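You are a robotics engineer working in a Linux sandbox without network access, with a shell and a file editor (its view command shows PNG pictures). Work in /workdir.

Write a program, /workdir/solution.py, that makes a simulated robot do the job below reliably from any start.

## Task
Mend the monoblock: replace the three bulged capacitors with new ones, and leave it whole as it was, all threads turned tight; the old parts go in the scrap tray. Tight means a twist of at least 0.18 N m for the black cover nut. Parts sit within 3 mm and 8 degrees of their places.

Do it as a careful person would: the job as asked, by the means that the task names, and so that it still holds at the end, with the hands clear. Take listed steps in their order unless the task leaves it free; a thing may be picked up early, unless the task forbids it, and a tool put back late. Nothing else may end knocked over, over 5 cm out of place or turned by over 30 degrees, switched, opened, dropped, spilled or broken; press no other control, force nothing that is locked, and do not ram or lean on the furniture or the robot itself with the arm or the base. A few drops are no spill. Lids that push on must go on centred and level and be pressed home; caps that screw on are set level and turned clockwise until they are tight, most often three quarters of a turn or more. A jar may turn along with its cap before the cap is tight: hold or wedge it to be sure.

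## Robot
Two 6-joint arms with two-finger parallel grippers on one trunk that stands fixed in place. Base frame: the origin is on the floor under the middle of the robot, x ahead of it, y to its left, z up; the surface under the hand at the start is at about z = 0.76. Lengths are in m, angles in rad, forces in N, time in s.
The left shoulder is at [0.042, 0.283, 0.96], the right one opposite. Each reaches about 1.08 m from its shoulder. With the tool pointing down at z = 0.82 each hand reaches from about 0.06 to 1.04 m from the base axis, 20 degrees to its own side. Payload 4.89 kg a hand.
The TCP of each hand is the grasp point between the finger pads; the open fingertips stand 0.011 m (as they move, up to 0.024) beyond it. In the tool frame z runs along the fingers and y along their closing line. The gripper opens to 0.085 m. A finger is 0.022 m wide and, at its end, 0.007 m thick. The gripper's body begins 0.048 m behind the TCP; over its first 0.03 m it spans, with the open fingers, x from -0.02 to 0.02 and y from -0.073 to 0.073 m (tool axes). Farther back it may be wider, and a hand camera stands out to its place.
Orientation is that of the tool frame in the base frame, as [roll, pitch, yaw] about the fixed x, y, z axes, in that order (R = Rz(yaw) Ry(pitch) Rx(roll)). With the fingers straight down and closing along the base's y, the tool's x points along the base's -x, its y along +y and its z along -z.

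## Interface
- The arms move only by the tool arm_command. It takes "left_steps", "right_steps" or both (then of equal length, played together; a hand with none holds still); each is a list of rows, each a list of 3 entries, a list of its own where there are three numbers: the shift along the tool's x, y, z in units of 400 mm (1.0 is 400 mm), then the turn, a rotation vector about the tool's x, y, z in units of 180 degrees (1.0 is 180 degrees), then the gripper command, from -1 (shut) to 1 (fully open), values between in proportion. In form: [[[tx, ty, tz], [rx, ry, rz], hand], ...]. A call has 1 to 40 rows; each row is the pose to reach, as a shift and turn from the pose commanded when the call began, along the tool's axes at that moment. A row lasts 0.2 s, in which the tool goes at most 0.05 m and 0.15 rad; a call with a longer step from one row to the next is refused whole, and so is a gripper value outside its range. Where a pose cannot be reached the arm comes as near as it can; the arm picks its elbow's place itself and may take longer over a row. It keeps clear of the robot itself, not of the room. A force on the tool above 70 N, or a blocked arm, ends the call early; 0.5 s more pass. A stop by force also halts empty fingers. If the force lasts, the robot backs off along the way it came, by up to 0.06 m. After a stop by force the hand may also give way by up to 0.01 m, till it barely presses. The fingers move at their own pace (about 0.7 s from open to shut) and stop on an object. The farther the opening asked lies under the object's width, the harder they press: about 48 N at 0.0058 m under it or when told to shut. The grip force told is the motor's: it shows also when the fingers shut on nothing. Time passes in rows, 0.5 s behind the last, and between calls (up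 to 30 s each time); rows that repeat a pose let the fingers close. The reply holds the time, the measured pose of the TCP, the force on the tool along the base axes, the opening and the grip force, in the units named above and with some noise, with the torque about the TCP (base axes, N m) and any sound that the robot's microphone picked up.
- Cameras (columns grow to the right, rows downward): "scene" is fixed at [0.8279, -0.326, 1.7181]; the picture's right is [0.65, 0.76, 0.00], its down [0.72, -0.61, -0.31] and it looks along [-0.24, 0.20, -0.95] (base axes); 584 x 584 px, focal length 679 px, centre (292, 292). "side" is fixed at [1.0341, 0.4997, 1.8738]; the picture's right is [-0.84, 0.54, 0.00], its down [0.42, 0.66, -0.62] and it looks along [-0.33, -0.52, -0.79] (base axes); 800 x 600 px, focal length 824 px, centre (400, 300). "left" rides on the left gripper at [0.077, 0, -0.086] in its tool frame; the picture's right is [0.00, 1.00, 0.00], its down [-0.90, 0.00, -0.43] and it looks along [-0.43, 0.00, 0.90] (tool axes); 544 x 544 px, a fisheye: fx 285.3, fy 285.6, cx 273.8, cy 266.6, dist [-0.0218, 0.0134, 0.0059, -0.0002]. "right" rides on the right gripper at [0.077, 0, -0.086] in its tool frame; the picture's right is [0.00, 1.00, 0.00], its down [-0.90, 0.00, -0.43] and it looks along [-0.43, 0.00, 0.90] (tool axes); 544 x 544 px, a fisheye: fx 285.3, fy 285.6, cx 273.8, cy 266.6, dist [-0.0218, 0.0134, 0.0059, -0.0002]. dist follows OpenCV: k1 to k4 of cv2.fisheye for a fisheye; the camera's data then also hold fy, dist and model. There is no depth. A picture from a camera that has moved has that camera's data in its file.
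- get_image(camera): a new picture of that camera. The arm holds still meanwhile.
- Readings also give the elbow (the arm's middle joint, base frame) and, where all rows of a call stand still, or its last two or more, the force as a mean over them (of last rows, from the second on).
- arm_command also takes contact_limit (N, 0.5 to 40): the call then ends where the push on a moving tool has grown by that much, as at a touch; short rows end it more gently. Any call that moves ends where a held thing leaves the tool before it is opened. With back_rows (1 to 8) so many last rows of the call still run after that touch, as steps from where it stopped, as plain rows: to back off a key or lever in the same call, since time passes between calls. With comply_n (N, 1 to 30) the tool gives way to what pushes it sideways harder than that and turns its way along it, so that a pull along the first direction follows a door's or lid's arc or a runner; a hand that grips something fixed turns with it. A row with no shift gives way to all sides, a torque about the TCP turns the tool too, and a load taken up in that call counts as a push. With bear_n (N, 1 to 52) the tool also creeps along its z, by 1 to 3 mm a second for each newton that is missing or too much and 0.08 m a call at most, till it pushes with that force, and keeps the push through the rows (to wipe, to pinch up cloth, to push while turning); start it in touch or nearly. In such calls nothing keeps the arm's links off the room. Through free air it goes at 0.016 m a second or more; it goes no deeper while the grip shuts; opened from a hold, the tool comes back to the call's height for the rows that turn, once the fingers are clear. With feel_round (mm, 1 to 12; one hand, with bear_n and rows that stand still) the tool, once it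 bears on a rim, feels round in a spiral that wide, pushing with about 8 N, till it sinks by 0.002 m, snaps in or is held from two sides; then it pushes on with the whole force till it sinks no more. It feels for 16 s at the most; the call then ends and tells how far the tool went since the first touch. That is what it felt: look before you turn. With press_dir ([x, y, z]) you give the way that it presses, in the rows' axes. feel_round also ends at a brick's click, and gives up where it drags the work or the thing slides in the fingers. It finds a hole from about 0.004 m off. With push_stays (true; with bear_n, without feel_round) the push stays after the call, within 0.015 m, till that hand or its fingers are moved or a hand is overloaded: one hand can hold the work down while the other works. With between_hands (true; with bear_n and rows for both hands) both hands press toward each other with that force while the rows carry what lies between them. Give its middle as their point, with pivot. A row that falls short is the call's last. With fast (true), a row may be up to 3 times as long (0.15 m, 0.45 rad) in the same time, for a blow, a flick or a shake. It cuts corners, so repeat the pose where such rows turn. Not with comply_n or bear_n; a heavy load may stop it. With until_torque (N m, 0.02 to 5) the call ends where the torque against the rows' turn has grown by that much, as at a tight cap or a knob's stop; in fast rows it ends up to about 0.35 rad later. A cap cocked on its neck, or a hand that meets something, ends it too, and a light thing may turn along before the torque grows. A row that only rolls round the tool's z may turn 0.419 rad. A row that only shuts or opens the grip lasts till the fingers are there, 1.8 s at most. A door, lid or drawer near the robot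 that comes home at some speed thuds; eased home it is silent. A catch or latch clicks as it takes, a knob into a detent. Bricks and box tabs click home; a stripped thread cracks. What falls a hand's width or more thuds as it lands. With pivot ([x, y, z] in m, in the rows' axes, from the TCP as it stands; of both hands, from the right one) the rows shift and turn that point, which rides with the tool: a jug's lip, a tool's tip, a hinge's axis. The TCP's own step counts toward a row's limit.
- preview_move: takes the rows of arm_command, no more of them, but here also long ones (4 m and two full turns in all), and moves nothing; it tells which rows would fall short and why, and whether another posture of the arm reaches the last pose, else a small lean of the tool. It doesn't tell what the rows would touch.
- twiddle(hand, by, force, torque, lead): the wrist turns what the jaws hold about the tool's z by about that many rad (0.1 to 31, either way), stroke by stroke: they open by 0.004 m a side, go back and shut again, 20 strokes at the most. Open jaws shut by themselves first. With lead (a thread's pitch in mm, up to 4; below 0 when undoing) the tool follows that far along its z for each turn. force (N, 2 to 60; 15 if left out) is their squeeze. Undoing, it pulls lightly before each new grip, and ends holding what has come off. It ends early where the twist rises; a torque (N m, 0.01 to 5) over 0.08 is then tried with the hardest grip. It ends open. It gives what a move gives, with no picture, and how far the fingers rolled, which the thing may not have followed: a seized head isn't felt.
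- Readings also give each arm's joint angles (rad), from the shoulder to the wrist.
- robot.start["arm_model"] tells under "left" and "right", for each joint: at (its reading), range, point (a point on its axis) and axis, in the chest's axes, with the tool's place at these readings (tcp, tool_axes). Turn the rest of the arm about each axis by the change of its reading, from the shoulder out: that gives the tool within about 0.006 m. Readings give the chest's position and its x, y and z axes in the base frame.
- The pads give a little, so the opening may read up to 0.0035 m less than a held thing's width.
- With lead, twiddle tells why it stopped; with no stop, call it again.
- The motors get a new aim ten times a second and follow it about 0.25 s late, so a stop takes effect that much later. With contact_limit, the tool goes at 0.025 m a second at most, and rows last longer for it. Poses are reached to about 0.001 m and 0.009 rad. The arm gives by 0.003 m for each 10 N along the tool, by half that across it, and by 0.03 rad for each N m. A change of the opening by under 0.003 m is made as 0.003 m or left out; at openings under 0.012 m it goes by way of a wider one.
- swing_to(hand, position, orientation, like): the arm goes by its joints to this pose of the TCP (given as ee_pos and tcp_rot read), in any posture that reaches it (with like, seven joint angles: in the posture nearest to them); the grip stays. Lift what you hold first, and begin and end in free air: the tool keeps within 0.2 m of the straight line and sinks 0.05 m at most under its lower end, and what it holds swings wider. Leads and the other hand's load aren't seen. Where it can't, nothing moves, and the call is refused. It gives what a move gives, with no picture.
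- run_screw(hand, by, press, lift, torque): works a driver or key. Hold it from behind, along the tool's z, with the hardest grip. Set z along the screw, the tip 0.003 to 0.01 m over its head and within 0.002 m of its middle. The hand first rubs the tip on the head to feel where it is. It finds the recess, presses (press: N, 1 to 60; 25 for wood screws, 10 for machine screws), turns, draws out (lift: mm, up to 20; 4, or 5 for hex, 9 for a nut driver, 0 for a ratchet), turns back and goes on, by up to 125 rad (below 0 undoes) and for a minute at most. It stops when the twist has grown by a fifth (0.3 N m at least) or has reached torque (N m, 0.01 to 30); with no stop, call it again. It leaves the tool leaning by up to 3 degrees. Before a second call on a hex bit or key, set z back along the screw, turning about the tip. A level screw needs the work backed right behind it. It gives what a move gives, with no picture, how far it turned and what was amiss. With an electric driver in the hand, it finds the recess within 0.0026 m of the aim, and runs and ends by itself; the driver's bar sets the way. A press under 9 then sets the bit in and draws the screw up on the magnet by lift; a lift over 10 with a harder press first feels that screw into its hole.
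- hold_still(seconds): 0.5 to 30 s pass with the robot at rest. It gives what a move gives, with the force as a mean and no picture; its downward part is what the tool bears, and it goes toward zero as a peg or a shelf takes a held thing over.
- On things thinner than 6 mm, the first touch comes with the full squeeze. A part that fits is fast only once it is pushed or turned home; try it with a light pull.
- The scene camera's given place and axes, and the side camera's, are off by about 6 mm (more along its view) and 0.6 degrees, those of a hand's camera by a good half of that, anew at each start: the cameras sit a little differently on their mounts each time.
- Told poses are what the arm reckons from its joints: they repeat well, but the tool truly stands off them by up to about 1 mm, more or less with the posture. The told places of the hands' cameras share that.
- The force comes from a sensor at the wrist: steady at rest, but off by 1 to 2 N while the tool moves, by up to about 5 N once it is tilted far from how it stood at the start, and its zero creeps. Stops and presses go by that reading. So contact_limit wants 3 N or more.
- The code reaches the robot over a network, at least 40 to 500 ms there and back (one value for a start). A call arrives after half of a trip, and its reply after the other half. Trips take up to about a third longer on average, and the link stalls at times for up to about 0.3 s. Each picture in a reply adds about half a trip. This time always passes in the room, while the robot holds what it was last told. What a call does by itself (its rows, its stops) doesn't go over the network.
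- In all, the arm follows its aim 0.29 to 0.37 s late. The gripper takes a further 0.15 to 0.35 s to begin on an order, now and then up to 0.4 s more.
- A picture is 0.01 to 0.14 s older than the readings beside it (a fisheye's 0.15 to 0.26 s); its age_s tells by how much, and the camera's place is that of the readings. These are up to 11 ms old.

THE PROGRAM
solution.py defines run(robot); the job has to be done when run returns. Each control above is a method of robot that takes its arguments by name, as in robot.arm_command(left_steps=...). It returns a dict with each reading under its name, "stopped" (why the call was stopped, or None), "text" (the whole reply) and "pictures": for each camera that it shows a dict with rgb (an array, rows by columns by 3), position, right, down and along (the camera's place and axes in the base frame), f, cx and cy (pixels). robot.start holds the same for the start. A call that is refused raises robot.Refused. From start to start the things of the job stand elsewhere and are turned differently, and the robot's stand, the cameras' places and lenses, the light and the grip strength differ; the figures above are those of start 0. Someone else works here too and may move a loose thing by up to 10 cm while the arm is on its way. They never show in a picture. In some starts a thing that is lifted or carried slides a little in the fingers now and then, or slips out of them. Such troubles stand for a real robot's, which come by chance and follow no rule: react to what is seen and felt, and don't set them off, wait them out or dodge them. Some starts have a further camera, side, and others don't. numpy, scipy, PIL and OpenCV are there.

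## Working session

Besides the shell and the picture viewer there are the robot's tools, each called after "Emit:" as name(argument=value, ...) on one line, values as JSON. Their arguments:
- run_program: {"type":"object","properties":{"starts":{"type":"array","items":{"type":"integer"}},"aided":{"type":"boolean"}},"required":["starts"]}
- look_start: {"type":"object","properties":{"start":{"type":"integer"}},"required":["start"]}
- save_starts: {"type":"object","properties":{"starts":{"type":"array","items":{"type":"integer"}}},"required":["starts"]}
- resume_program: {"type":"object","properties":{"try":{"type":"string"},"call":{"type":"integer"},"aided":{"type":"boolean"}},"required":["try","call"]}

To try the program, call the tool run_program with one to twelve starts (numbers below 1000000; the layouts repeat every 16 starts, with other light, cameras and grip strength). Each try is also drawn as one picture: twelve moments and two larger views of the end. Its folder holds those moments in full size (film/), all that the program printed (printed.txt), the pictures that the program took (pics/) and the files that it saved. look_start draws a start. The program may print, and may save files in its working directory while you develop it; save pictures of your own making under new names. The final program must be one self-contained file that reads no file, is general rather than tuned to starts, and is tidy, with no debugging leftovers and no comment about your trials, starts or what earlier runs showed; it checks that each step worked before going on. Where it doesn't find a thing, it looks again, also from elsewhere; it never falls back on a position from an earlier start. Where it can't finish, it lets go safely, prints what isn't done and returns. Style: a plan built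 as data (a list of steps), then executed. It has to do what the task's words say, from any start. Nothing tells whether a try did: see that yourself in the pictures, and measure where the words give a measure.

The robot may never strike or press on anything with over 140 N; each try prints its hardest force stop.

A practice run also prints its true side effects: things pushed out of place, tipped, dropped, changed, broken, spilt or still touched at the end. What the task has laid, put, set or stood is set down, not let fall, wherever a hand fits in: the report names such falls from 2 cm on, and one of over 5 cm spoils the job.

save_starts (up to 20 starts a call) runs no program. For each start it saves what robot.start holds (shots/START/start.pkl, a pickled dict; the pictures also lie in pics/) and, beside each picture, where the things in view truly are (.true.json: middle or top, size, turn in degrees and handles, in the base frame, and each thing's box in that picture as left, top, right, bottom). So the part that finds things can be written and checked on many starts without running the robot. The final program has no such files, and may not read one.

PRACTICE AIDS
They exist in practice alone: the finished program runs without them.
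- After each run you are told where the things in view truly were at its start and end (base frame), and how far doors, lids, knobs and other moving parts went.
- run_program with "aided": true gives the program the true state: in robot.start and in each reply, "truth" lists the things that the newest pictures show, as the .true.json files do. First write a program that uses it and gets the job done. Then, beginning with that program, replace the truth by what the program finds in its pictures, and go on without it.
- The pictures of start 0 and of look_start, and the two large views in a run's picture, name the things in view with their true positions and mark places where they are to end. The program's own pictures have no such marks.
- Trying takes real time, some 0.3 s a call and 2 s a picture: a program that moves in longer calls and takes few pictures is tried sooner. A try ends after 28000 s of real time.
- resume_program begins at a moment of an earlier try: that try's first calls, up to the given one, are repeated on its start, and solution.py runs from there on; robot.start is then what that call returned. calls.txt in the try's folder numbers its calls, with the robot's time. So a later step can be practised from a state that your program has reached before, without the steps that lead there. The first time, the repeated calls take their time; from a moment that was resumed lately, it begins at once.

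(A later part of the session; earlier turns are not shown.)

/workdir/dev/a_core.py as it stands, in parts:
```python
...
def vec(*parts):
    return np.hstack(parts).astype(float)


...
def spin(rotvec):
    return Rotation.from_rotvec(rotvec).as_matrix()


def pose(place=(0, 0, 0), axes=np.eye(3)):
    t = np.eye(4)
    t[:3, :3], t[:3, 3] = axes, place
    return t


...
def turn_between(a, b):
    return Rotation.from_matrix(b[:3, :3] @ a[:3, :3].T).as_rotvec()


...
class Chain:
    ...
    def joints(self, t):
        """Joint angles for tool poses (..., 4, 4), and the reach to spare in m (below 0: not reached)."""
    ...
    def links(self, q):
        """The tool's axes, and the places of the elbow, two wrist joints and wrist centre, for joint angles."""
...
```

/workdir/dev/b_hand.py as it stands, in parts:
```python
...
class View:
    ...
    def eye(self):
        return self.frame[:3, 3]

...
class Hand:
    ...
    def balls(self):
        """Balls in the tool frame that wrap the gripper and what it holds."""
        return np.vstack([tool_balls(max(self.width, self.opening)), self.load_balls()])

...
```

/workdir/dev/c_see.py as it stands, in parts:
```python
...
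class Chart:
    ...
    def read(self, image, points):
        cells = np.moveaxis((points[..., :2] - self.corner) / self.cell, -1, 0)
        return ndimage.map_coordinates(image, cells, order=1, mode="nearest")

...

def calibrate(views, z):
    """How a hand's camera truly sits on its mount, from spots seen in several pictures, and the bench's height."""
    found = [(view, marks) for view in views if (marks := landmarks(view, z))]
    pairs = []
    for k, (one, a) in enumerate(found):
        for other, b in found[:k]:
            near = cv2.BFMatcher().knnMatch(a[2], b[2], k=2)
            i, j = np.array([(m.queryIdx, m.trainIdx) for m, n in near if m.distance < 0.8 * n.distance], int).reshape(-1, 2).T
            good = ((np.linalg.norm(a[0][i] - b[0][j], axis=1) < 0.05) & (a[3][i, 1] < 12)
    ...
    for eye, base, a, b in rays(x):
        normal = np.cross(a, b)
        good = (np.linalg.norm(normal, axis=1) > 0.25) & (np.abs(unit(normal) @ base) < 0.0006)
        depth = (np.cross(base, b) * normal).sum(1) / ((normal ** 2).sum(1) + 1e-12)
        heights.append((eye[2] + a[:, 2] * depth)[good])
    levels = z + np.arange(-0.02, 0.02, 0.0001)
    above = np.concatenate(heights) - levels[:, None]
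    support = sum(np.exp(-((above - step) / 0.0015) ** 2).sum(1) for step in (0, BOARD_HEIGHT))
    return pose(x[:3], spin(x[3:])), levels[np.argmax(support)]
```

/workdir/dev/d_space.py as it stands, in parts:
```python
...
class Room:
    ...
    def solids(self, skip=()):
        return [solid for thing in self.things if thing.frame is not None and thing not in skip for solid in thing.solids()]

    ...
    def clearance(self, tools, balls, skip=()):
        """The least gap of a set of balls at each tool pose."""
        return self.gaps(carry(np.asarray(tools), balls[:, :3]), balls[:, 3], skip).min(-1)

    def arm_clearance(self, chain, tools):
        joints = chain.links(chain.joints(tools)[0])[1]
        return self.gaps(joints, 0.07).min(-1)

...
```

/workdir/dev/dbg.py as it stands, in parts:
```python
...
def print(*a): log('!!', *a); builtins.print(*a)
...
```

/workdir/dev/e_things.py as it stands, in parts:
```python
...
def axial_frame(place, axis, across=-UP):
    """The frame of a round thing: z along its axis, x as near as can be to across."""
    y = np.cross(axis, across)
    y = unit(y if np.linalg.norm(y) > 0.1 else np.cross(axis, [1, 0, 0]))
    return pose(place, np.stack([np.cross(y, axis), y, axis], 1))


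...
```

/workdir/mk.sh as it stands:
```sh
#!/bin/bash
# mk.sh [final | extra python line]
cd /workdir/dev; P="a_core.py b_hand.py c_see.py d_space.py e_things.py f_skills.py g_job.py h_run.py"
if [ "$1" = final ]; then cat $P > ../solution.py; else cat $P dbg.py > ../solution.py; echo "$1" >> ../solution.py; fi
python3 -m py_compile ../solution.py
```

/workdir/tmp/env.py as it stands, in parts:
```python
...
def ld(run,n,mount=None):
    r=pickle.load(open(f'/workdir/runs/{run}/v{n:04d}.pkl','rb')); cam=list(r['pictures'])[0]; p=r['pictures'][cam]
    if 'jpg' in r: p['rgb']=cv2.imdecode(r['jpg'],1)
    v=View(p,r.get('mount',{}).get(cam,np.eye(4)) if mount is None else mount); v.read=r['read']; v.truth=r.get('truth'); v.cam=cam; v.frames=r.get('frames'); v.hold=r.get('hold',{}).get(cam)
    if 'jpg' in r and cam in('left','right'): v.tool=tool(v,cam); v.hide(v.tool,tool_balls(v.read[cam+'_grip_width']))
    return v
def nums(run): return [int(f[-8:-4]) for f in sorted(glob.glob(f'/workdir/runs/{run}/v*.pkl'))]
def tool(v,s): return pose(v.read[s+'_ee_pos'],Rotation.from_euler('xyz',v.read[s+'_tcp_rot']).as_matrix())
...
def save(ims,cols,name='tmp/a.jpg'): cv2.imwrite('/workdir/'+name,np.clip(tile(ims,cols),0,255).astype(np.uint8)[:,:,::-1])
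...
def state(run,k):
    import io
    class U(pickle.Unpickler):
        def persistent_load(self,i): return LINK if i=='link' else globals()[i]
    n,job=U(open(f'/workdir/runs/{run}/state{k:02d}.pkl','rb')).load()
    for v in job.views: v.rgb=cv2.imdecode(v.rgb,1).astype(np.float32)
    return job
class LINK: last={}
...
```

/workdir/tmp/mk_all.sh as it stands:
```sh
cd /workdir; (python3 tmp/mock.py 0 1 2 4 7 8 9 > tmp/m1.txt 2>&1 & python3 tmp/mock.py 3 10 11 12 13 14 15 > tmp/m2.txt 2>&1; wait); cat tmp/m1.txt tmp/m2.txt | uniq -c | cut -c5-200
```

```bash
cd /workdir && ./mk.sh && bash tmp/mk_all.sh | grep -v '=== start' | cut -c1-60
```

```text
  1   done to 16 calls 335 t 739 cpu 38
  1   done to 16 calls 335 t 735 cpu 36
  1   done to 16 calls 350 t 769 cpu 26
  1   done to 16 calls 348 t 765 cpu 28
  1   done to 16 calls 351 t 776 cpu 28
  1   done to 16 calls 361 t 776 cpu 37
  1   done to 16 calls 348 t 759 cpu 37
  1   done to 16 calls 335 t 731 cpu 31
  1   done to 16 calls 335 t 727 cpu 33
  1   done to 16 calls 351 t 786 cpu 22
  1   done to 16 calls 350 t 770 cpu 33
  1   done to 16 calls 339 t 757 cpu 35
  1   done to 16 calls 363 t 796 cpu 36
  1   done to 16 calls 362 t 791 cpu 39
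```

Emit:
run_program(starts=[43,46,38,39,42,44,45,50,57,59], aided=true)

```text
start 43: the program ran to its end; ended at 1896 s after 1023 calls; force stops 0; side effects: none; picture: runs/028_start43/film.png
truly, at the start (base frame, m): finned cover middle [0.888, -0.11, 0.835], turned -90.0 degrees; new capacitor middle [0.986, -0.2, 0.778], turned -106.0 degrees; new capacitor middle [0.779, -0.14, 0.784], turned -10.0 degrees; new capacitor middle [0.787, -0.297, 0.784], turned 14.0 degrees; black cover nut middle [0.888, -0.027, 0.855], turned -90.0 degrees; black cover nut middle [0.888, -0.193, 0.855], turned -90.0 degrees; scrap tray top [0.873, -0.442, 0.776], turned -90.0 degrees
truly, at the end (base frame, m): finned cover middle [0.887, -0.114, 0.835], turned -90.0 degrees; new capacitor middle [0.91, -0.155, 0.806], turned -90.0 degrees; new capacitor middle [0.909, -0.112, 0.806], turned -90.0 degrees; new capacitor middle [0.909, -0.071, 0.805], turned -90.0 degrees; black cover nut middle [0.887, -0.03, 0.855], turned -41.0 degrees; black cover nut middle [0.888, -0.196, 0.855], turned -12.0 degrees; bulged capacitor middle [0.815, -0.419, 0.789], turned -179.0 degrees; bulged capacitor middle [0.915, -0.42, 0.789], turned 179.0 degrees; bulged capacitor middle [0.865, -0.47, 0.789], turned -180.0 degrees; scrap tray top [0.873, -0.444, 0.776], turned -90.0 degrees
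unscrew a cover nut: a cover nut does not come off
LEFT 0 t 1895.9

start 46: the program ran to its end; ended at 1884 s after 966 calls; force stops 1, the hardest at 70 N; side effects: none; picture: runs/028_start46/film.png
truly, at the start (base frame, m): finned cover middle [0.788, -0.06, 0.835], turned -90.0 degrees; new capacitor middle [0.832, -0.184, 0.785], turned 52.0 degrees; new capacitor middle [0.845, -0.282, 0.785], turned 158.0 degrees; new capacitor middle [0.896, 0.012, 0.772], turned 160.0 degrees; black cover nut middle [0.788, 0.023, 0.855], turned -90.0 degrees; black cover nut middle [0.788, -0.143, 0.855], turned -90.0 degrees; scrap tray top [0.773, -0.392, 0.776], turned -90.0 degrees; scrap tray middle [0.773, -0.392, 0.784], turned -90.0 degrees; teal job board middle [0.758, -0.08, 0.772], turned -90.0 degrees; monoblock chassis middle [0.788, -0.057, 0.813], turned -90.0 degrees
truly, at the end (base frame, m): finned cover middle [0.793, -0.063, 0.835], turned -89.0 degrees; new capacitor middle [0.815, -0.105, 0.805], turned -89.0 degrees; new capacitor middle [0.813, -0.021, 0.805], turned -89.0 degrees; new capacitor middle [0.814, -0.063, 0.805], turned -89.0 degrees; black cover nut middle [0.791, 0.019, 0.855], turned 29.0 degrees; black cover nut middle [0.794, -0.147, 0.855], turned 79.0 degrees; bulged capacitor middle [0.82, -0.374, 0.789], turned -178.0 degrees; bulged capacitor middle [0.728, -0.366, 0.789], turned 180.0 degrees; bulged capacitor middle [0.771, -0.418, 0.789], turned 180.0 degrees; scrap tray top [0.773, -0.392, 0.776], turned -90.0 degrees; scrap tray middle [0.773, -0.392, 0.784], turned -90.0 degrees
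fit a new capacitor: the new capacitor slipped out of the fingers
screw a cover nut tight: a cover nut does not take its thread
LEFT 0 t 1883.4

start 38: the program ran to its end; ended at 990 s after 515 calls; force stops 0; side effects: none; picture: runs/028_start38/film.png
truly, at the start (base frame, m): finned cover middle [0.738, -0.01, 0.835], turned -90.0 degrees; new capacitor middle [0.633, -0.151, 0.784], turned -80.0 degrees; new capacitor middle [0.636, -0.23, 0.784], turned 5.0 degrees; new capacitor middle [0.629, 0.007, 0.784], turned 45.0 degrees; black cover nut middle [0.738, 0.073, 0.855], turned -90.0 degrees; black cover nut middle [0.738, -0.093, 0.855], turned -90.0 degrees; scrap tray top [0.746, -0.342, 0.776], turned -64.0 degrees; scrap tray middle [0.746, -0.342, 0.784], turned -64.0 degrees; monoblock chassis middle [0.738, -0.007, 0.813], turned -90.0 degrees; teal job board middle [0.708, -0.03, 0.772], turned -90.0 degrees
truly, at the end (base frame, m): clamp bar middle [0.718, 0.14, 0.78], turned 180.0 degrees; finned cover middle [0.718, 0.251, 0.805], turned -180.0 degrees; new capacitor middle [0.76, -0.01, 0.806], turned -90.0 degrees; new capacitor middle [0.76, 0.031, 0.805], turned -90.0 degrees; new capacitor middle [0.648, -0.286, 0.784], turned 0.0 degrees; black cover nut middle [0.619, 0.119, 0.779], turned -54.0 degrees; black cover nut middle [0.618, -0.079, 0.779], turned -56.0 degrees; bulged capacitor middle [0.719, -0.372, 0.789], turned -153.0 degrees; bulged capacitor middle [0.785, -0.299, 0.789], turned -172.0 degrees; bulged capacitor middle [0.762, -0.363, 0.789], turned -154.0 degrees; scrap tray top [0.746, -0.342, 0.776], turned -64.0 degrees; scrap tray middle [0.746, -0.342, 0.784], turned -64.0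 degrees; sponge middle [0.9, -0.32, 0.776]; block battery middle [0.87, -0.152, 0.768], turned -80.0 degrees; teal job board middle [0.708, -0.03, 0.772], turned -90.0 degrees; block battery middle [0.929, -0.172, 0.768], turned -110.0 degrees
fit a new capacitor: there is no clear way for the arm
fit a new capacitor: there is no clear way for the arm
fit a new capacitor: there is no clear way for the arm
fit a new capacitor: there is no clear way for the arm
fit a new capacitor: there is no clear way for the arm
fit a new capacitor: there is no clear way for the arm
LEFT 6 t 990.0

start 39: the program ran to its end; ended at 1399 s after 775 calls; force stops 0; side effects: none; picture: runs/028_start39/film.png
truly, at the start (base frame, m): finned cover middle [0.838, -0.01, 0.835], turned -90.0 degrees; new capacitor middle [0.723, -0.184, 0.785], turned 25.0 degrees; new capacitor middle [0.946, 0.009, 0.772], turned -159.0 degrees; new capacitor middle [0.781, -0.145, 0.785], turned -30.0 degrees; black cover nut middle [0.838, 0.073, 0.855], turned -90.0 degrees; black cover nut middle [0.838, -0.093, 0.855], turned -90.0 degrees; scrap tray top [0.769, -0.316, 0.776], turned -88.0 degrees; scrap tray middle [0.769, -0.316, 0.784], turned -88.0 degrees; teal job board middle [0.808, -0.03, 0.772], turned -90.0 degrees; monoblock chassis middle [0.838, -0.007, 0.813], turned -90.0 degrees
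truly, at the end (base frame, m): finned cover middle [0.837, -0.012, 0.835], turned -90.0 degrees; new capacitor middle [0.859, -0.011, 0.805], turned -90.0 degrees; new capacitor middle [0.859, -0.053, 0.806], turned -90.0 degrees; new capacitor middle [0.859, 0.031, 0.805], turned -90.0 degrees; black cover nut middle [0.837, 0.072, 0.855], turned 67.0 degrees; black cover nut middle [0.838, -0.094, 0.855], turned 61.0 degrees; bulged capacitor middle [0.709, -0.297, 0.788], turned 179.0 degrees; bulged capacitor middle [0.79, -0.29, 0.789], turned -179.0 degrees; bulged capacitor middle [0.77, -0.338, 0.792], turned -178.0 degrees; scrap tray top [0.769, -0.316, 0.776], turned -88.0 degrees; scrap tray middle [0.769, -0.316, 0.784], turned -88.0 degrees
LEFT 0 t 1398.7

start 42: the program ran to its end; ended at 1351 s after 749 calls; force stops 0; side effects: none; picture: runs/028_start42/film.png
truly, at the start (base frame, m): finned cover middle [0.738, -0.06, 0.835], turned -90.0 degrees; new capacitor middle [0.637, -0.039, 0.785], turned -63.0 degrees; new capacitor middle [0.623, -0.124, 0.785], turned 50.0 degrees; new capacitor middle [0.825, -0.244, 0.784], turned 91.0 degrees; black cover nut middle [0.738, 0.023, 0.855], turned -90.0 degrees; black cover nut middle [0.738, -0.143, 0.855], turned -90.0 degrees; scrap tray top [0.723, -0.392, 0.776], turned -90.0 degrees; scrap tray middle [0.723, -0.392, 0.784], turned -90.0 degrees; sponge middle [0.9, -0.37, 0.776]; monoblock chassis middle [0.738, -0.057, 0.813], turned -90.0 degrees; teal job board middle [0.708, -0.08, 0.772], turned -90.0 degrees
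truly, at the end (base frame, m): finned cover middle [0.739, -0.062, 0.835], turned -90.0 degrees; new capacitor middle [0.76, -0.103, 0.806], turned -90.0 degrees; new capacitor middle [0.76, -0.061, 0.806], turned -90.0 degrees; new capacitor middle [0.76, -0.019, 0.805], turned -90.0 degrees; black cover nut middle [0.738, 0.022, 0.855], turned 80.0 degrees; black cover nut middle [0.739, -0.144, 0.855], turned 130.0 degrees; bulged capacitor middle [0.681, -0.372, 0.789], turned -180.0 degrees; bulged capacitor middle [0.755, -0.368, 0.789], turned 172.0 degrees; bulged capacitor middle [0.714, -0.415, 0.792], turned 180.0 degrees; scrap tray top [0.723, -0.392, 0.776], turned -90.0 degrees; scrap tray middle [0.723, -0.392, 0.784], turned -90.0 degrees
LEFT 0 t 1351.2

start 44: the program ran to its end; ended at 788 s after 481 calls; force stops 0; side effects: none; picture: runs/028_start44/film.png
truly, at the start (base frame, m): finned cover middle [0.788, -0.01, 0.835], turned -90.0 degrees; new capacitor middle [0.897, 0.027, 0.772], turned 77.0 degrees; new capacitor middle [0.661, -0.083, 0.784], turned 60.0 degrees; new capacitor middle [0.747, -0.159, 0.784], turned -63.0 degrees; black cover nut middle [0.788, 0.073, 0.855], turned -90.0 degrees; black cover nut middle [0.788, -0.093, 0.855], turned -90.0 degrees; scrap tray top [0.773, -0.342, 0.776], turned -90.0 degrees; scrap tray middle [0.773, -0.342, 0.784], turned -90.0 degrees; monoblock chassis middle [0.788, -0.007, 0.813], turned -90.0 degrees; teal job board middle [0.758, -0.03, 0.772], turned -90.0 degrees
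truly, at the end (base frame, m): clamp bar middle [0.748, 0.15, 0.78], turned -180.0 degrees; finned cover middle [0.759, 0.259, 0.805], turned 180.0 degrees; new capacitor middle [0.897, 0.027, 0.772], turned 77.0 degrees; new capacitor middle [0.662, -0.082, 0.785], turned 60.0 degrees; new capacitor middle [0.748, -0.16, 0.785], turned -63.0 degrees; black cover nut middle [0.668, 0.12, 0.779], turned -56.0 degrees; black cover nut middle [0.666, 0.032, 0.779], turned 38.0 degrees; bulged capacitor middle [0.81, 0.032, 0.806], turned -90.0 degrees; bulged capacitor middle [0.81, -0.01, 0.806], turned -90.0 degrees; bulged capacitor middle [0.81, -0.052, 0.806], turned -90.0 degrees; scrap tray top [0.773, -0.342, 0.776], turned -90.0 degrees; monoblock chassis middle [0.788, -0.007, 0.813], turned -90.0 degrees; teal job board middle [0.758, -0.03, 0.772], turned -90.0 degrees; insulating tape middle [0.94, -0.05, 0.769], turned -90.0 degrees; pliers middle [0.99, 0.042, 0.768], turned -10.0 degrees; block battery middle [0.92, -0.152, 0.768], turned -80.0 degrees
unscrew a cover nut: a cover nut does not come off
pull a bulged capacitor and scrap it: the chassis is not to be seen
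pull a bulged capacitor and scrap it: the chassis is not to be seen
pull a bulged capacitor and scrap it: the chassis is not to be seen
pull a bulged capacitor and scrap it: the chassis is not to be seen
pull a bulged capacitor and scrap it: the chassis is not to be seen
pull a bulged capacitor and scrap it: the chassis is not to be seen
LEFT 11 t 787.8

start 45: the program ran to its end; ended at 1921 s after 872 calls; force stops 0; side effects: none; picture: runs/028_start45/film.png
truly, at the start (base frame, m): finned cover middle [0.788, -0.01, 0.835], turned -90.0 degrees; new capacitor middle [0.886, 0.026, 0.772], turned 1.0 degrees; new capacitor middle [0.689, -0.155, 0.784], turned 68.0 degrees; new capacitor middle [0.808, -0.246, 0.796], turned -94.0 degrees; black cover nut middle [0.788, 0.073, 0.855], turned -90.0 degrees; black cover nut middle [0.788, -0.093, 0.855], turned -90.0 degrees; scrap tray top [0.773, -0.342, 0.776], turned -90.0 degrees; scrap tray middle [0.773, -0.342, 0.784], turned -90.0 degrees; sponge middle [0.95, -0.32, 0.776]; monoblock chassis middle [0.788, -0.007, 0.813], turned -90.0 degrees; teal job board middle [0.758, -0.03, 0.772], turned -90.0 degrees
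truly, at the end (base frame, m): finned cover middle [0.794, -0.019, 0.835], turned -95.0 degrees; new capacitor middle [0.813, -0.062, 0.806], turned -95.0 degrees; new capacitor middle [0.816, -0.02, 0.805], turned -95.0 degrees; new capacitor middle [0.819, 0.021, 0.806], turned -95.0 degrees; black cover nut middle [0.8, 0.064, 0.855], turned 111.0 degrees; black cover nut middle [0.787, -0.101, 0.855], turned 9.0 degrees; bulged capacitor middle [0.828, -0.35, 0.789], turned -165.0 degrees; bulged capacitor middle [0.737, -0.318, 0.789], turned 177.0 degrees; bulged capacitor middle [0.78, -0.316, 0.789], turned -179.0 degrees; scrap tray top [0.773, -0.342, 0.776], turned -90.0 degrees; scrap tray middle [0.773, -0.342, 0.784], turned -90.0 degrees
fit a new capacitor: a new capacitor does not sit home
LEFT 0 t 1921.0

start 50: the program ran to its end; ended at 1623 s after 825 calls; force stops 0; side effects: none; picture: runs/028_start50/film.png
truly, at the start (base frame, m): finned cover middle [0.838, -0.01, 0.835], turned -90.0 degrees; new capacitor middle [0.824, -0.142, 0.784], turned 87.0 degrees; new capacitor middle [0.736, -0.165, 0.784], turned -55.0 degrees; new capacitor middle [0.946, 0.022, 0.772], turned 31.0 degrees; black cover nut middle [0.838, 0.073, 0.855], turned -90.0 degrees; black cover nut middle [0.838, -0.093, 0.855], turned -90.0 degrees; scrap tray top [0.825, -0.326, 0.776], turned 70.0 degrees; monoblock chassis middle [0.838, -0.007, 0.813], turned -90.0 degrees; teal job board middle [0.808, -0.03, 0.772], turned -90.0 degrees; scrap tray middle [0.825, -0.326, 0.784], turned 70.0 degrees; cross screwdriver middle [1.04, 0.19, 0.775], turned -6.0 degrees
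truly, at the end (base frame, m): finned cover middle [0.838, -0.011, 0.835], turned -90.0 degrees; new capacitor middle [0.86, -0.01, 0.805], turned -90.0 degrees; new capacitor middle [0.86, 0.031, 0.805], turned -90.0 degrees; new capacitor middle [0.861, -0.052, 0.806], turned -90.0 degrees; black cover nut middle [0.838, 0.072, 0.855], turned 81.0 degrees; black cover nut middle [0.839, -0.094, 0.855], turned 19.0 degrees; bulged capacitor middle [0.788, -0.313, 0.789], turned -109.0 degrees; bulged capacitor middle [0.827, -0.325, 0.789], turned -111.0 degrees; bulged capacitor middle [0.86, -0.366, 0.789], turned -20.0 degrees; scrap tray top [0.825, -0.326, 0.776], turned 70.0 degrees
LEFT 0 t 1622.7

start 57: the program ran to its end; ended at 1679 s after 882 calls; force stops 0; side effects: none; picture: runs/028_start57/film.png
truly, at the start (base frame, m): finned cover middle [0.688, -0.06, 0.835], turned -90.0 degrees; new capacitor middle [0.767, -0.328, 0.785], turned 175.0 degrees; new capacitor middle [0.793, -0.14, 0.772], turned 122.0 degrees; new capacitor middle [0.678, -0.29, 0.784], turned -17.0 degrees; black cover nut middle [0.688, 0.023, 0.855], turned -90.0 degrees; black cover nut middle [0.688, -0.143, 0.855], turned -90.0 degrees; scrap tray top [0.647, -0.373, 0.776], turned -91.0 degrees; scrap tray middle [0.647, -0.373, 0.784], turned -91.0 degrees; monoblock chassis middle [0.688, -0.057, 0.813], turned -90.0 degrees; teal job board middle [0.658, -0.08, 0.772], turned -90.0 degrees; sponge middle [0.85, -0.37, 0.776]; yellow wiping cloth middle [0.89, -0.559, 0.761], its own corners [[0.799, -0.501, 0.761], [0.8, -0.505, 0.763], [0.96, -0.483, 0.762], [0.959, -0.481, 0.761]], 52% lying open; block battery middle [0.82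, -0.202, 0.768], turned -80.0 degrees
truly, at the end (base frame, m): finned cover middle [0.689, -0.062, 0.835], turned -90.0 degrees; new capacitor middle [0.711, -0.019, 0.805], turned -90.0 degrees; new capacitor middle [0.711, -0.061, 0.806], turned -90.0 degrees; new capacitor middle [0.711, -0.103, 0.805], turned -90.0 degrees; black cover nut middle [0.689, 0.022, 0.855], turned 102.0 degrees; black cover nut middle [0.688, -0.144, 0.855], turned 52.0 degrees; bulged capacitor middle [0.696, -0.397, 0.789], turned -176.0 degrees; bulged capacitor middle [0.634, -0.355, 0.789], turned 156.0 degrees; bulged capacitor middle [0.6, -0.395, 0.792], turned 178.0 degrees; scrap tray top [0.648, -0.374, 0.776], turned -91.0 degrees; scrap tray middle [0.648, -0.374, 0.784], turned -91.0 degrees
LEFT 0 t 1678.8

start 59: the program ran to its end; ended at 1411 s after 681 calls; force stops 0; side effects: none; picture: runs/028_start59/film.png
truly, at the start (base frame, m): finned cover middle [0.888, -0.11, 0.835], turned -90.0 degrees; new capacitor middle [0.986, -0.2, 0.778], turned -106.0 degrees; new capacitor middle [0.779, -0.14, 0.784], turned -10.0 degrees; new capacitor middle [0.787, -0.297, 0.784], turned 14.0 degrees; black cover nut middle [0.888, -0.027, 0.855], turned -90.0 degrees; black cover nut middle [0.888, -0.193, 0.855], turned -90.0 degrees; scrap tray top [0.873, -0.442, 0.776], turned -90.0 degrees; scrap tray middle [0.873, -0.442, 0.784], turned -90.0 degrees
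truly, at the end (base frame, m): clamp bar middle [0.808, 0.089, 0.78], turned -90.0 degrees; finned cover middle [0.866, -0.621, 0.793], turned -180.0 degrees; new capacitor middle [0.986, -0.2, 0.778], turned -106.0 degrees; new capacitor middle [0.915, -0.132, 0.806], turned -87.0 degrees; new capacitor middle [0.912, -0.091, 0.805], turned -87.0 degrees; black cover nut middle [0.767, 0.028, 0.779], turned -93.0 degrees; black cover nut middle [0.768, -0.221, 0.779], turned -145.0 degrees; bulged capacitor middle [0.922, -0.46, 0.789], turned -179.0 degrees; bulged capacitor middle [0.826, -0.442, 0.794], turned 180.0 degrees; bulged capacitor middle [0.872, -0.468, 0.789], turned 179.0 degrees; scrap tray top [0.873, -0.442, 0.776], turned -90.0 degrees; monoblock chassis middle [0.892, -0.131, 0.813], turned -87.0 degrees; block battery middle [1.02, -0.252, 0.768], turned -80.0 degrees; teal job board middle [0.859, -0.13, 0.772], turned -90.0 degrees; insulating tape middle [1.04, -0.15, 0.769], turned -90.0 degrees; block battery middle [1.079, -0.272, 0.768], turned -110.0 degrees
fit a new capacitor: a new capacitor lies where the hands cannot take it
fit a new capacitor: a new capacitor lies where the hands cannot take it
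fit a new capacitor: a new capacitor lies where the hands cannot take it
fit a new capacitor: a new capacitor lies where the hands cannot take it
fit a new capacitor: a new capacitor lies where the hands cannot take it
fit a new capacitor: a new capacitor lies where the hands cannot take it
LEFT 6 t 1410.6
```

```bash
cd /workdir; ls runs | tail -11; for s in 38 44; do n=$(grep -n '^!! .*\(no clear way\|not to be seen\)' runs/028_start$s/log.txt | head -1 | cut -d: -f1); echo "--- $s"; sed -n "$((n-22)),$((n+10))p" runs/028_start$s/log.txt | grep -v '\] pic' | sed -E 's/^ +//' | cut -c1-160; done
```

```text
027_start47
028_start38
028_start39
028_start42
028_start43
028_start44
028_start45
028_start46
028_start50
028_start57
028_start59
--- 38
[501] 970.5 R n8 0.6543 -0.3000 0.7987 y2.107 F -1.2 -1.0 -1.7 Tz -0.12 w 0.038 0.1 {'contact_limit': 4.0} 
[502] 972.8 R n1 0.6542 -0.3000 0.7987 y2.107 F -1.2 -1.0 -1.9 Tz -0.12 w 0.0244 36.6  
[503] 974.6 R n5 0.6545 -0.3002 0.8178 y2.107 F -1.2 -1.7 -1.8 Tz -0.16 w 0.0244 36.3 {'contact_limit': 15} 
hold new capacitor match 0.24 shift [0. 0. 0.] turn [0. 0. 0.]
read_stripe <0.6484 -0.2899 0.8025 y146.2 z[-0.51  0.86  0.  ]> -> None 
stand right -> False 
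[505] 977.2 R n6 0.6482 -0.3013 0.8197 y1.569 F -2.1 -0.3 -1.4 Tz -0.13 w 0.0244 37.1  
hold new capacitor match 0.26 shift [0. 0. 0.] turn [0. 0. 0.]
[507] 978.7 R n1 0.6481 -0.3013 0.8196 y1.569 F -2.0 -0.2 -1.2 Tz -0.14 w 0.0244 36.6  
[508] 980.2 R n3 0.6482 -0.3015 0.8048 y1.569 F -2.2 -0.4 -1.0 Tz -0.13 w 0.0244 37.5 {'contact_limit': 5} 
[509] 981.4 R n2 0.6474 -0.3018 0.8035 y1.569 F -2.0 -0.1 -0.8 Tz -0.12 w 0.0244 36.9  
[510] 982.7 R n2 0.6483 -0.3014 0.8044 y1.569 F -2.2 -0.3 -1.1 Tz -0.14 w 0.0244 37.0  
[511] 984.0 R n2 0.6475 -0.3014 0.8045 y1.569 F -2.8 -0.9 -1.2 Tz -0.18 w 0.0244 36.5  
[512] 986.1 R n9 0.6472 -0.3016 0.7988 y1.569 F -2.1 -0.5 -1.0 Tz -0.13 w 0.0244 36.7 {'contact_limit': 3.0} ["stopped in row 7 (right hand): the force on the t
lower right <0.6479 -0.2899 0.7841 y0.0 z[0. 1. 0.]> 0.0000 -> -0.0005 
[513] 987.1 R n1 0.6472 -0.3016 0.7988 y1.569 F -2.2 -0.8 -1.1 Tz -0.13 w 0.0244 36.9  
[514] 988.6 R n1 0.6472 -0.3016 0.7988 y1.569 F -1.9 -0.9 -1.1 Tz -0.11 w 0.0365 0.1  
[515] 990.0 R n3 0.6474 -0.3267 0.8302 y1.569 F -2.1 -0.2 -1.2 Tz -0.14 w 0.0365 0.1  
set_down right arr6480 arr6480 -> True 
choose new capacitor<0.6479 -0.2899 0.7841 y0.0 z[0. 1. 0.]> arr40 arr40 -> (right <-0.0155 0.0000 -0.0120 y0.0 z[0.79 0.   0.61]> 0.0380) cpu 0.1
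!! fit a new capacitor: there is no clear way for the arm
choose new capacitor<0.6479 -0.2899 0.7841 y0.0 z[0. 1. 0.]> arr40 arr40 -> (right <-0.0155 0.0000 -0.0120 y0.0 z[0.79 0.   0.61]> 0.0380) cpu 0.1
!! fit a new capacitor: there is no clear way for the arm
!! fit a new capacitor: there is no clear way for the arm
!! fit a new capacitor: there is no clear way for the arm
!! fit a new capacitor: there is no clear way for the arm
!! fit a new capacitor: there is no clear way for the arm
!! LEFT 6 t 990.0
--- 44
[310] 598.4 R n6 0.8099 0.0319 0.8935 y0.540 F -0.7 -0.7 -0.6 Tz 0.01 w 0.0853 0.0  
[312] 600.5 R n6 0.8099 0.0319 0.8934 y-1.459 F -0.4 -0.8 -0.6 Tz 0.01 w 0.0853 0.1  
[314] 602.3 R n3 0.8100 0.0312 0.9598 y-1.457 F -0.2 -1.1 -0.4 Tz -0.01 w 0.0853 0.0  
[316] 604.4 R n6 0.8102 0.0313 0.9591 y0.547 F -0.2 -1.0 -0.2 Tz 0.0 w 0.0853 0.1  
[318] 606.5 R n6 0.8101 0.0314 0.9591 y2.543 F -0.6 -0.8 -0.2 Tz -0.01 w 0.0853 0.0  
[320] 608.5 R n3 0.8117 0.0331 0.8893 y2.542 F -0.6 -0.6 -0.1 Tz -0.01 w 0.0853 0.1  
[322] 610.6 R n6 0.8117 0.0331 0.8894 y0.543 F -0.3 -0.7 0.0 Tz 0.01 w 0.0853 0.1  
[324] 612.6 R n6 0.8117 0.0332 0.8896 y-1.461 F -0.6 -0.6 -0.1 Tz 0.01 w 0.0853 0.1  
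[326] 614.9 R n5 0.7957 0.0223 1.0295 y-1.460 F -0.2 -0.4 -0.8 Tz -0.02 w 0.0853 0.0  
[328] 617.0 R n6 0.7957 0.0226 1.0294 y0.540 F -0.3 0.0 -0.3 Tz -0.01 w 0.0853 0.1  
[330] 619.0 R n6 0.7961 0.0221 1.0300 y2.545 F -0.6 -0.8 -0.1 Tz 0.0 w 0.0853 0.1  
!! pull a bulged capacitor and scrap it: the chassis is not to be seen
[332] 622.4 R n10 0.7736 -0.3425 0.8593 y2.107 F -0.2 -0.4 0.1 Tz 0.02 w 0.0853 0.1  
[334] 624.5 R n6 0.7737 -0.3425 0.8593 y0.110 F -0.2 -0.3 0.0 Tz 0.0 w 0.0853 0.1  
[336] 626.6 R n6 0.7737 -0.3424 0.8595 y-1.894 F -0.5 -0.7 -0.2 Tz 0.0 w 0.0853 0.0  
locate right scrap tray<0.7733 -0.3423 0.7658 y-0.0 z[ 0. -0.  1.]> ->  
contents -> arr7 
[338] 629.9 R n10 0.8097 0.0314 0.8895 y-1.458 F -0.7 -1.0 -0.1 Tz 0.0 w 0.0853 0.1  
```

```bash
cd /workdir && grep -E '^==|^!!|locate|lower|holds_fast' runs/028_start44/log.txt | sed -E 's/ z\[[-0. ]*1\.\]//g; s/^ +//' | uniq -c | head -34 | cut -c5-150; cat > tmp/t11.py <<'EOF'
exec(open('/workdir/tmp/env.py').read())
for r in sorted(glob.glob('runs/02[78]_*')):
    job=state(r[5:],2); print(r[5:],'bench %.4f'%job.room.bench,'cover %.4f board %.4f tray %.4f'%tuple(t.frame[2,3] for t in(job.cover,job.board,job.tray)),[((h.mount[:3,3]*1000).round(1).tolist(),np.degrees(turn_between(np.eye(4),h.mount)).round(2).tolist()) for h in job.hands])
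EOF
python3 tmp/t11.py
```

```text
  1 == step 0 find the monoblock call 0 wall 0
  1 == step 1 look the bench over call 4 wall 4
  1 == step 2 unscrew a cover nut call 38 wall 290
  1 locate right cover<0.7886 -0.0036 0.8070 y0.0> [ 0.    -0.083  0.06 ] ->  
  1 !! unscrew a cover nut: a cover nut does not come off
  1 locate right cover<0.7886 -0.0037 0.8059 y0.0> [ 0.    -0.083  0.06 ] ->  
  1 holds_fast -> False 
  1 lower right <0.6682 0.0094 0.7787 y-90.0> 0.0000 -> -0.0069 
  1 lower right <0.6682 0.0294 0.7787 y-90.0> 0.0000 -> -0.0070 
  1 == step 3 unscrew a cover nut call 188 wall 674
  1 locate left cover<0.7878 -0.0104 0.8080 y-0.0> [0.    0.083 0.06 ] ->  
  4 holds_fast -> True 
  1 holds_fast -> False 
  1 lower left <0.6682 0.1194 0.7787 y-90.0> 0.0000 -> -0.0003 
  1 == step 4 lift off the cover call 251 wall 806
  1 locate left cover<0.7883 -0.0103 0.8082 y-0.1> [0.    0.    0.046] ->  
  1 lower left <0.7582 0.2594 0.7787 y-90.0> 0.0000 -> -0.0006 
  1 == step 5 lift off the hold-down bar call 275 wall 842
  1 locate left chassis<0.7881 -0.0106 0.7780 y-0.1> [0.022 0.    0.059] ->  
  1 lower left <0.7482 0.1494 0.7787 y-90.0> 0.0000 -> -0.0004 
  1 == step 6 pull a bulged capacitor and scrap it call 300 wall 883
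  1 locate right scrap tray<0.7732 -0.3424 0.7662 y-0.0> ->  
  1 !! pull a bulged capacitor and scrap it: the chassis is not to be seen
  1 locate right scrap tray<0.7733 -0.3423 0.7658 y-0.0> ->  
  1 !! pull a bulged capacitor and scrap it: the chassis is not to be seen
  1 locate right scrap tray<0.7732 -0.3422 0.7654 y-0.0> ->  
  1 !! pull a bulged capacitor and scrap it: the chassis is not to be seen
  1 locate right scrap tray<0.7733 -0.3420 0.7657 y0.0> ->  
  1 !! pull a bulged capacitor and scrap it: the chassis is not to be seen
  1 locate right scrap tray<0.7733 -0.3423 0.7658 y-0.0> ->  
  1 !! pull a bulged capacitor and scrap it: the chassis is not to be seen
  1 locate right scrap tray<0.7733 -0.3420 0.7660 y0.1> ->  
  1 !! pull a bulged capacitor and scrap it: the chassis is not to be seen
  1 !! LEFT 11 t 787.8
027_start32 bench 0.7605 cover 0.8018 board 0.7597 tray 0.7726 [([2.6, -0.0, 1.1], [0.21, -0.62, 0.25]), ([-0.1, -0.1, -1.7], [-0.05, -0.08, -0.25])]
027_start33 bench 0.7599 cover 0.8024 board 0.7596 tray 0.7727 [([1.5, -2.1, -1.6], [-0.23, -0.16, 0.06]), ([1.8, -1.1, 1.0], [0.22, 0.19, -0.18])]
027_start35 bench 0.7601 cover 0.8017 board 0.7596 tray 0.7722 [([-2.4, -5.2, -6.0], [0.11, -0.18, 0.14]), ([-2.6, 4.1, -2.8], [-0.1, 0.06, 0.24])]
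027_start36 bench 0.7601 cover 0.8019 board 0.7594 tray 0.7723 [([-0.3, -0.9, -1.9], [-0.12, 0.02, -0.0]), ([1.5, 4.3, 0.2], [-0.8, -0.18, -0.15])]
027_start37 bench 0.7602 cover 0.8023 board 0.7596 tray 0.7729 [([-0.2, 0.4, 4.0], [0.1, 0.44, 0.19]), ([-1.0, -0.4, -2.4], [0.15, -0.09, 0.28])]
027_start40 bench 0.7606 cover 0.8034 board 0.7599 tray 0.7731 [([-1.9, -0.8, -5.6], [0.33, -0.14, -0.09]), ([-0.2, 1.5, -1.3], [-0.05, 0.38, -0.14])]
027_start41 bench 0.7600 cover 0.8018 board 0.7595 tray 0.7722 [([0.8, 0.6, 0.4], [-0.17, 0.16, -0.36]), ([1.5, 2.4, 6.2], [0.13, 0.08, -0.1])]
027_start43 bench 0.7602 cover 0.8026 board 0.7599 tray 0.7741 [([0.6, -3.2, -3.2], [-0.04, 0.23, -0.49]), ([2.9, -0.8, 3.1], [0.02, -0.3, -0.1])]
027_start46 bench 0.7603 cover 0.8024 board 0.7598 tray 0.7729 [([-2.7, 0.9, -4.6], [-0.14, -0.31, -0.06]), ([3.1, 3.2, 10.6], [0.16, 0.07, 0.24])]
027_start47 bench 0.7602 cover 0.8019 board 0.7591 tray 0.7719 [([-0.1, -1.7, 6.4], [-0.01, 0.14, -0.27]), ([1.6, 1.5, -7.3], [0.3, 0.01, -0.22])]
028_start38 bench 0.7596 cover 0.8013 board 0.7590 tray 0.7717 [([3.7, -0.1, -5.3], [0.34, -0.3, -0.43]), ([2.7, -0.5, 3.6], [-0.02, -0.21, -0.11])]
028_start39 bench 0.7597 cover 0.8018 board 0.7589 tray 0.7719 [([-0.3, -2.0, 5.1], [-0.22, 0.0, 0.04]), ([-2.0, 3.2, -3.6], [-0.1, -0.22, 0.24])]
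028_start42 bench 0.7603 cover 0.8024 board 0.7595 tray 0.7728 [([1.5, -0.8, -2.0], [-0.13, 0.06, -0.02]), ([1.0, 1.6, 5.5], [0.09, 0.29, 0.15])]
028_start43 bench 0.7608 cover 0.8029 board 0.7607 tray 0.7748 [([0.5, -3.3, -3.7], [-0.08, 0.29, -0.48]), ([1.9, 0.0, 2.9], [0.2, -0.2, 0.08])]
028_start44 bench 0.7667 cover 0.8084 board 0.7653 tray 0.7671 [([0.6, -4.4, 6.8], [-0.29, -0.09, 0.17]), ([-0.0, 5.6, -3.3], [-0.06, -0.27, 0.21])]
028_start45 bench 0.7602 cover 0.8023 board 0.7596 tray 0.7726 [([1.3, 1.8, 0.9], [-0.13, -0.05, 0.26]), ([1.0, 6.8, 6.2], [-0.19, -0.0, -0.16])]
028_start46 bench 0.7602 cover 0.8023 board 0.7596 tray 0.7725 [([-2.7, 0.9, -4.4], [-0.06, -0.32, -0.06]), ([3.3, 3.3, 10.5], [0.19, 0.03, 0.29])]
028_start50 bench 0.7604 cover 0.8023 board 0.7597 tray 0.7727 [([0.7, -3.2, 2.5], [-0.67, -0.05, 0.11]), ([2.9, -1.7, -1.7], [0.05, -0.09, 0.11])]
028_start57 bench 0.7604 cover 0.8018 board 0.7597 tray 0.7722 [([1.7, -2.7, 1.1], [-0.07, -0.11, 0.06]), ([-4.7, 0.4, -2.9], [-0.25, -0.25, -0.05])]
028_start59 bench 0.7605 cover 0.8028 board 0.7599 tray 0.7731 [([1.8, 2.0, 2.0], [-0.06, 0.08, -0.06]), ([-1.0, 0.2, -4.8], [0.07, -0.26, -0.02])]
```

```bash
cd /workdir && cat > tmp/t14.py <<'EOF'
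exec(open('/workdir/tmp/env.py').read())
run='028_start38'
job=state(run,11); room=job.room; v=ld(run,506); LINK.last=dict(v.read); hand=job.right
for t,(n,f) in zip(room.things,v.frames): t.frame=f
cap=[c for c in job.spares if c.frame is None][0]; cap.frame=axial_frame((0.6479,-0.2899,0.7841),vec(0,1,0))
hand.aim=pose((0.6474,-0.3267,0.8302),tool(v,'right')[:3,:3]); LINK.last['right_ee_pos']=hand.aim[:3,3]; hand.opening=0.085; hand.held=None
print(hand.aim, hand.chain.joints(hand.aim), hand.chain.limits.T, v.read['right_joint angles'])
print(room.clearance([hand.aim],hand.balls()), room.arm_clearance(hand.chain,np.array([hand.aim])))
print(hand.chain.links(hand.chain.joints(hand.aim)[0])[1], job.board.solids())
EOF
python3 tmp/t14.py
```

```text
[[-0.0017 -1.     -0.0002  0.6474]
 [-0.7888  0.0012  0.6147 -0.3267]
 [-0.6147  0.0013 -0.7888  0.8302]
 [ 0.      0.      0.      1.    ]] (array([-0.3234,  0.5126,  1.8725,  2.1421,  0.9487, -1.971 ]), array(0.332)) [[-2.9671 -1.6581  0.0349 -1.1519 -2.9671 -3.0543]
 [ 2.9671  1.9548  2.8623  4.7648  2.9671  3.0543]] [-0.281, 0.534, 0.0, 1.885, 2.206, 0.939, -1.92]
[0.0205] [-0.0075]
[[ 0.2577 -0.4861  1.3303]
 [ 0.5129 -0.5716  1.0452]
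 [ 0.5554 -0.4446  1.0452]
 [ 0.6475 -0.4755  1.0211]] [array([ 0.7079, -0.0299, -0.0011,  0.115 ,  0.37  ,  0.    ,  0.771 ]), array([-0.0432, -0.999 , -0.0011,  0.5   ,  0.4   ,  0.    ,  1.039 ]), array([-0.041 ,  0.941 , -0.0011,  0.5   ,  0.4   ,  0.    ,  1.039 ])]
```

```bash
cd /workdir && cat > tmp/t11.py <<'EOF'
exec(open('/workdir/tmp/env.py').read())
src=open('dev/c_see.py').read(); src=src[src.index('def calibrate'):].replace("return pose(x[:3], spin(x[3:])), levels[np.argmax(support)]","return x,np.concatenate(heights),levels[np.argmax(support)],sum(len(p[2]) for p in pairs)"); exec(src)
for run in sys.argv[1:]:
    vs=[ld(run,n,np.eye(4)) for n in nums(run) if 4<n<=38]
    for cam in('left','right'):
        x,h,l,n=calibrate([v for v in vs if v.cam==cam],0.765); print(run,cam,n,'%.4f'%l,np.histogram(h,np.arange(0.753,0.796,0.002))[0],(x[:3]*1000).round(1))
    save([v.rgb for v in vs[8:12]],4)
EOF
(python3 tmp/t11.py 028_start43 028_start42 & sleep 40; python3 tmp/t11.py 028_start44; wait)
```

```text
028_start43 left 1314 0.7626 [  0   2   4  44 208  94  25   8   9  27 102 131  12   1   0   0   0   0   2   3   6] [1.9 0.7 1.3]
028_start43 right 1316 0.7592 [  0   9  70 138 159  74   4   4 110  46  15  14  15  12   7  20  22   6   3   0   0] [ 0.5 -4.  -2.1]
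028_start42 left 1325 0.7604 [  0   0  23 570 109   2   0   2   6 257  49   1   2   0   2   0   0   0   4   7   7] [1.  1.6 5.5]
028_start42 right 814 0.7603 [  1   1  19 150  35   2   4   2   2 155  35  27  46   3   1  38  32   3   1   0   0] [ 1.5 -0.8 -1.9]
028_start44 left 1458 0.7608 [  0   0  15 380 270   8   3   1   1 260 110   0   1   0   1   1   1   0   3   8   3] [-0.   3.1  2.1]
028_start44 right 755 0.7726 [  0   0   6  67  10   3   4   1   3 190  33  26  30   9   3  47  39   2   2   0   2] [ 0.5 -1.9  1.4]
```

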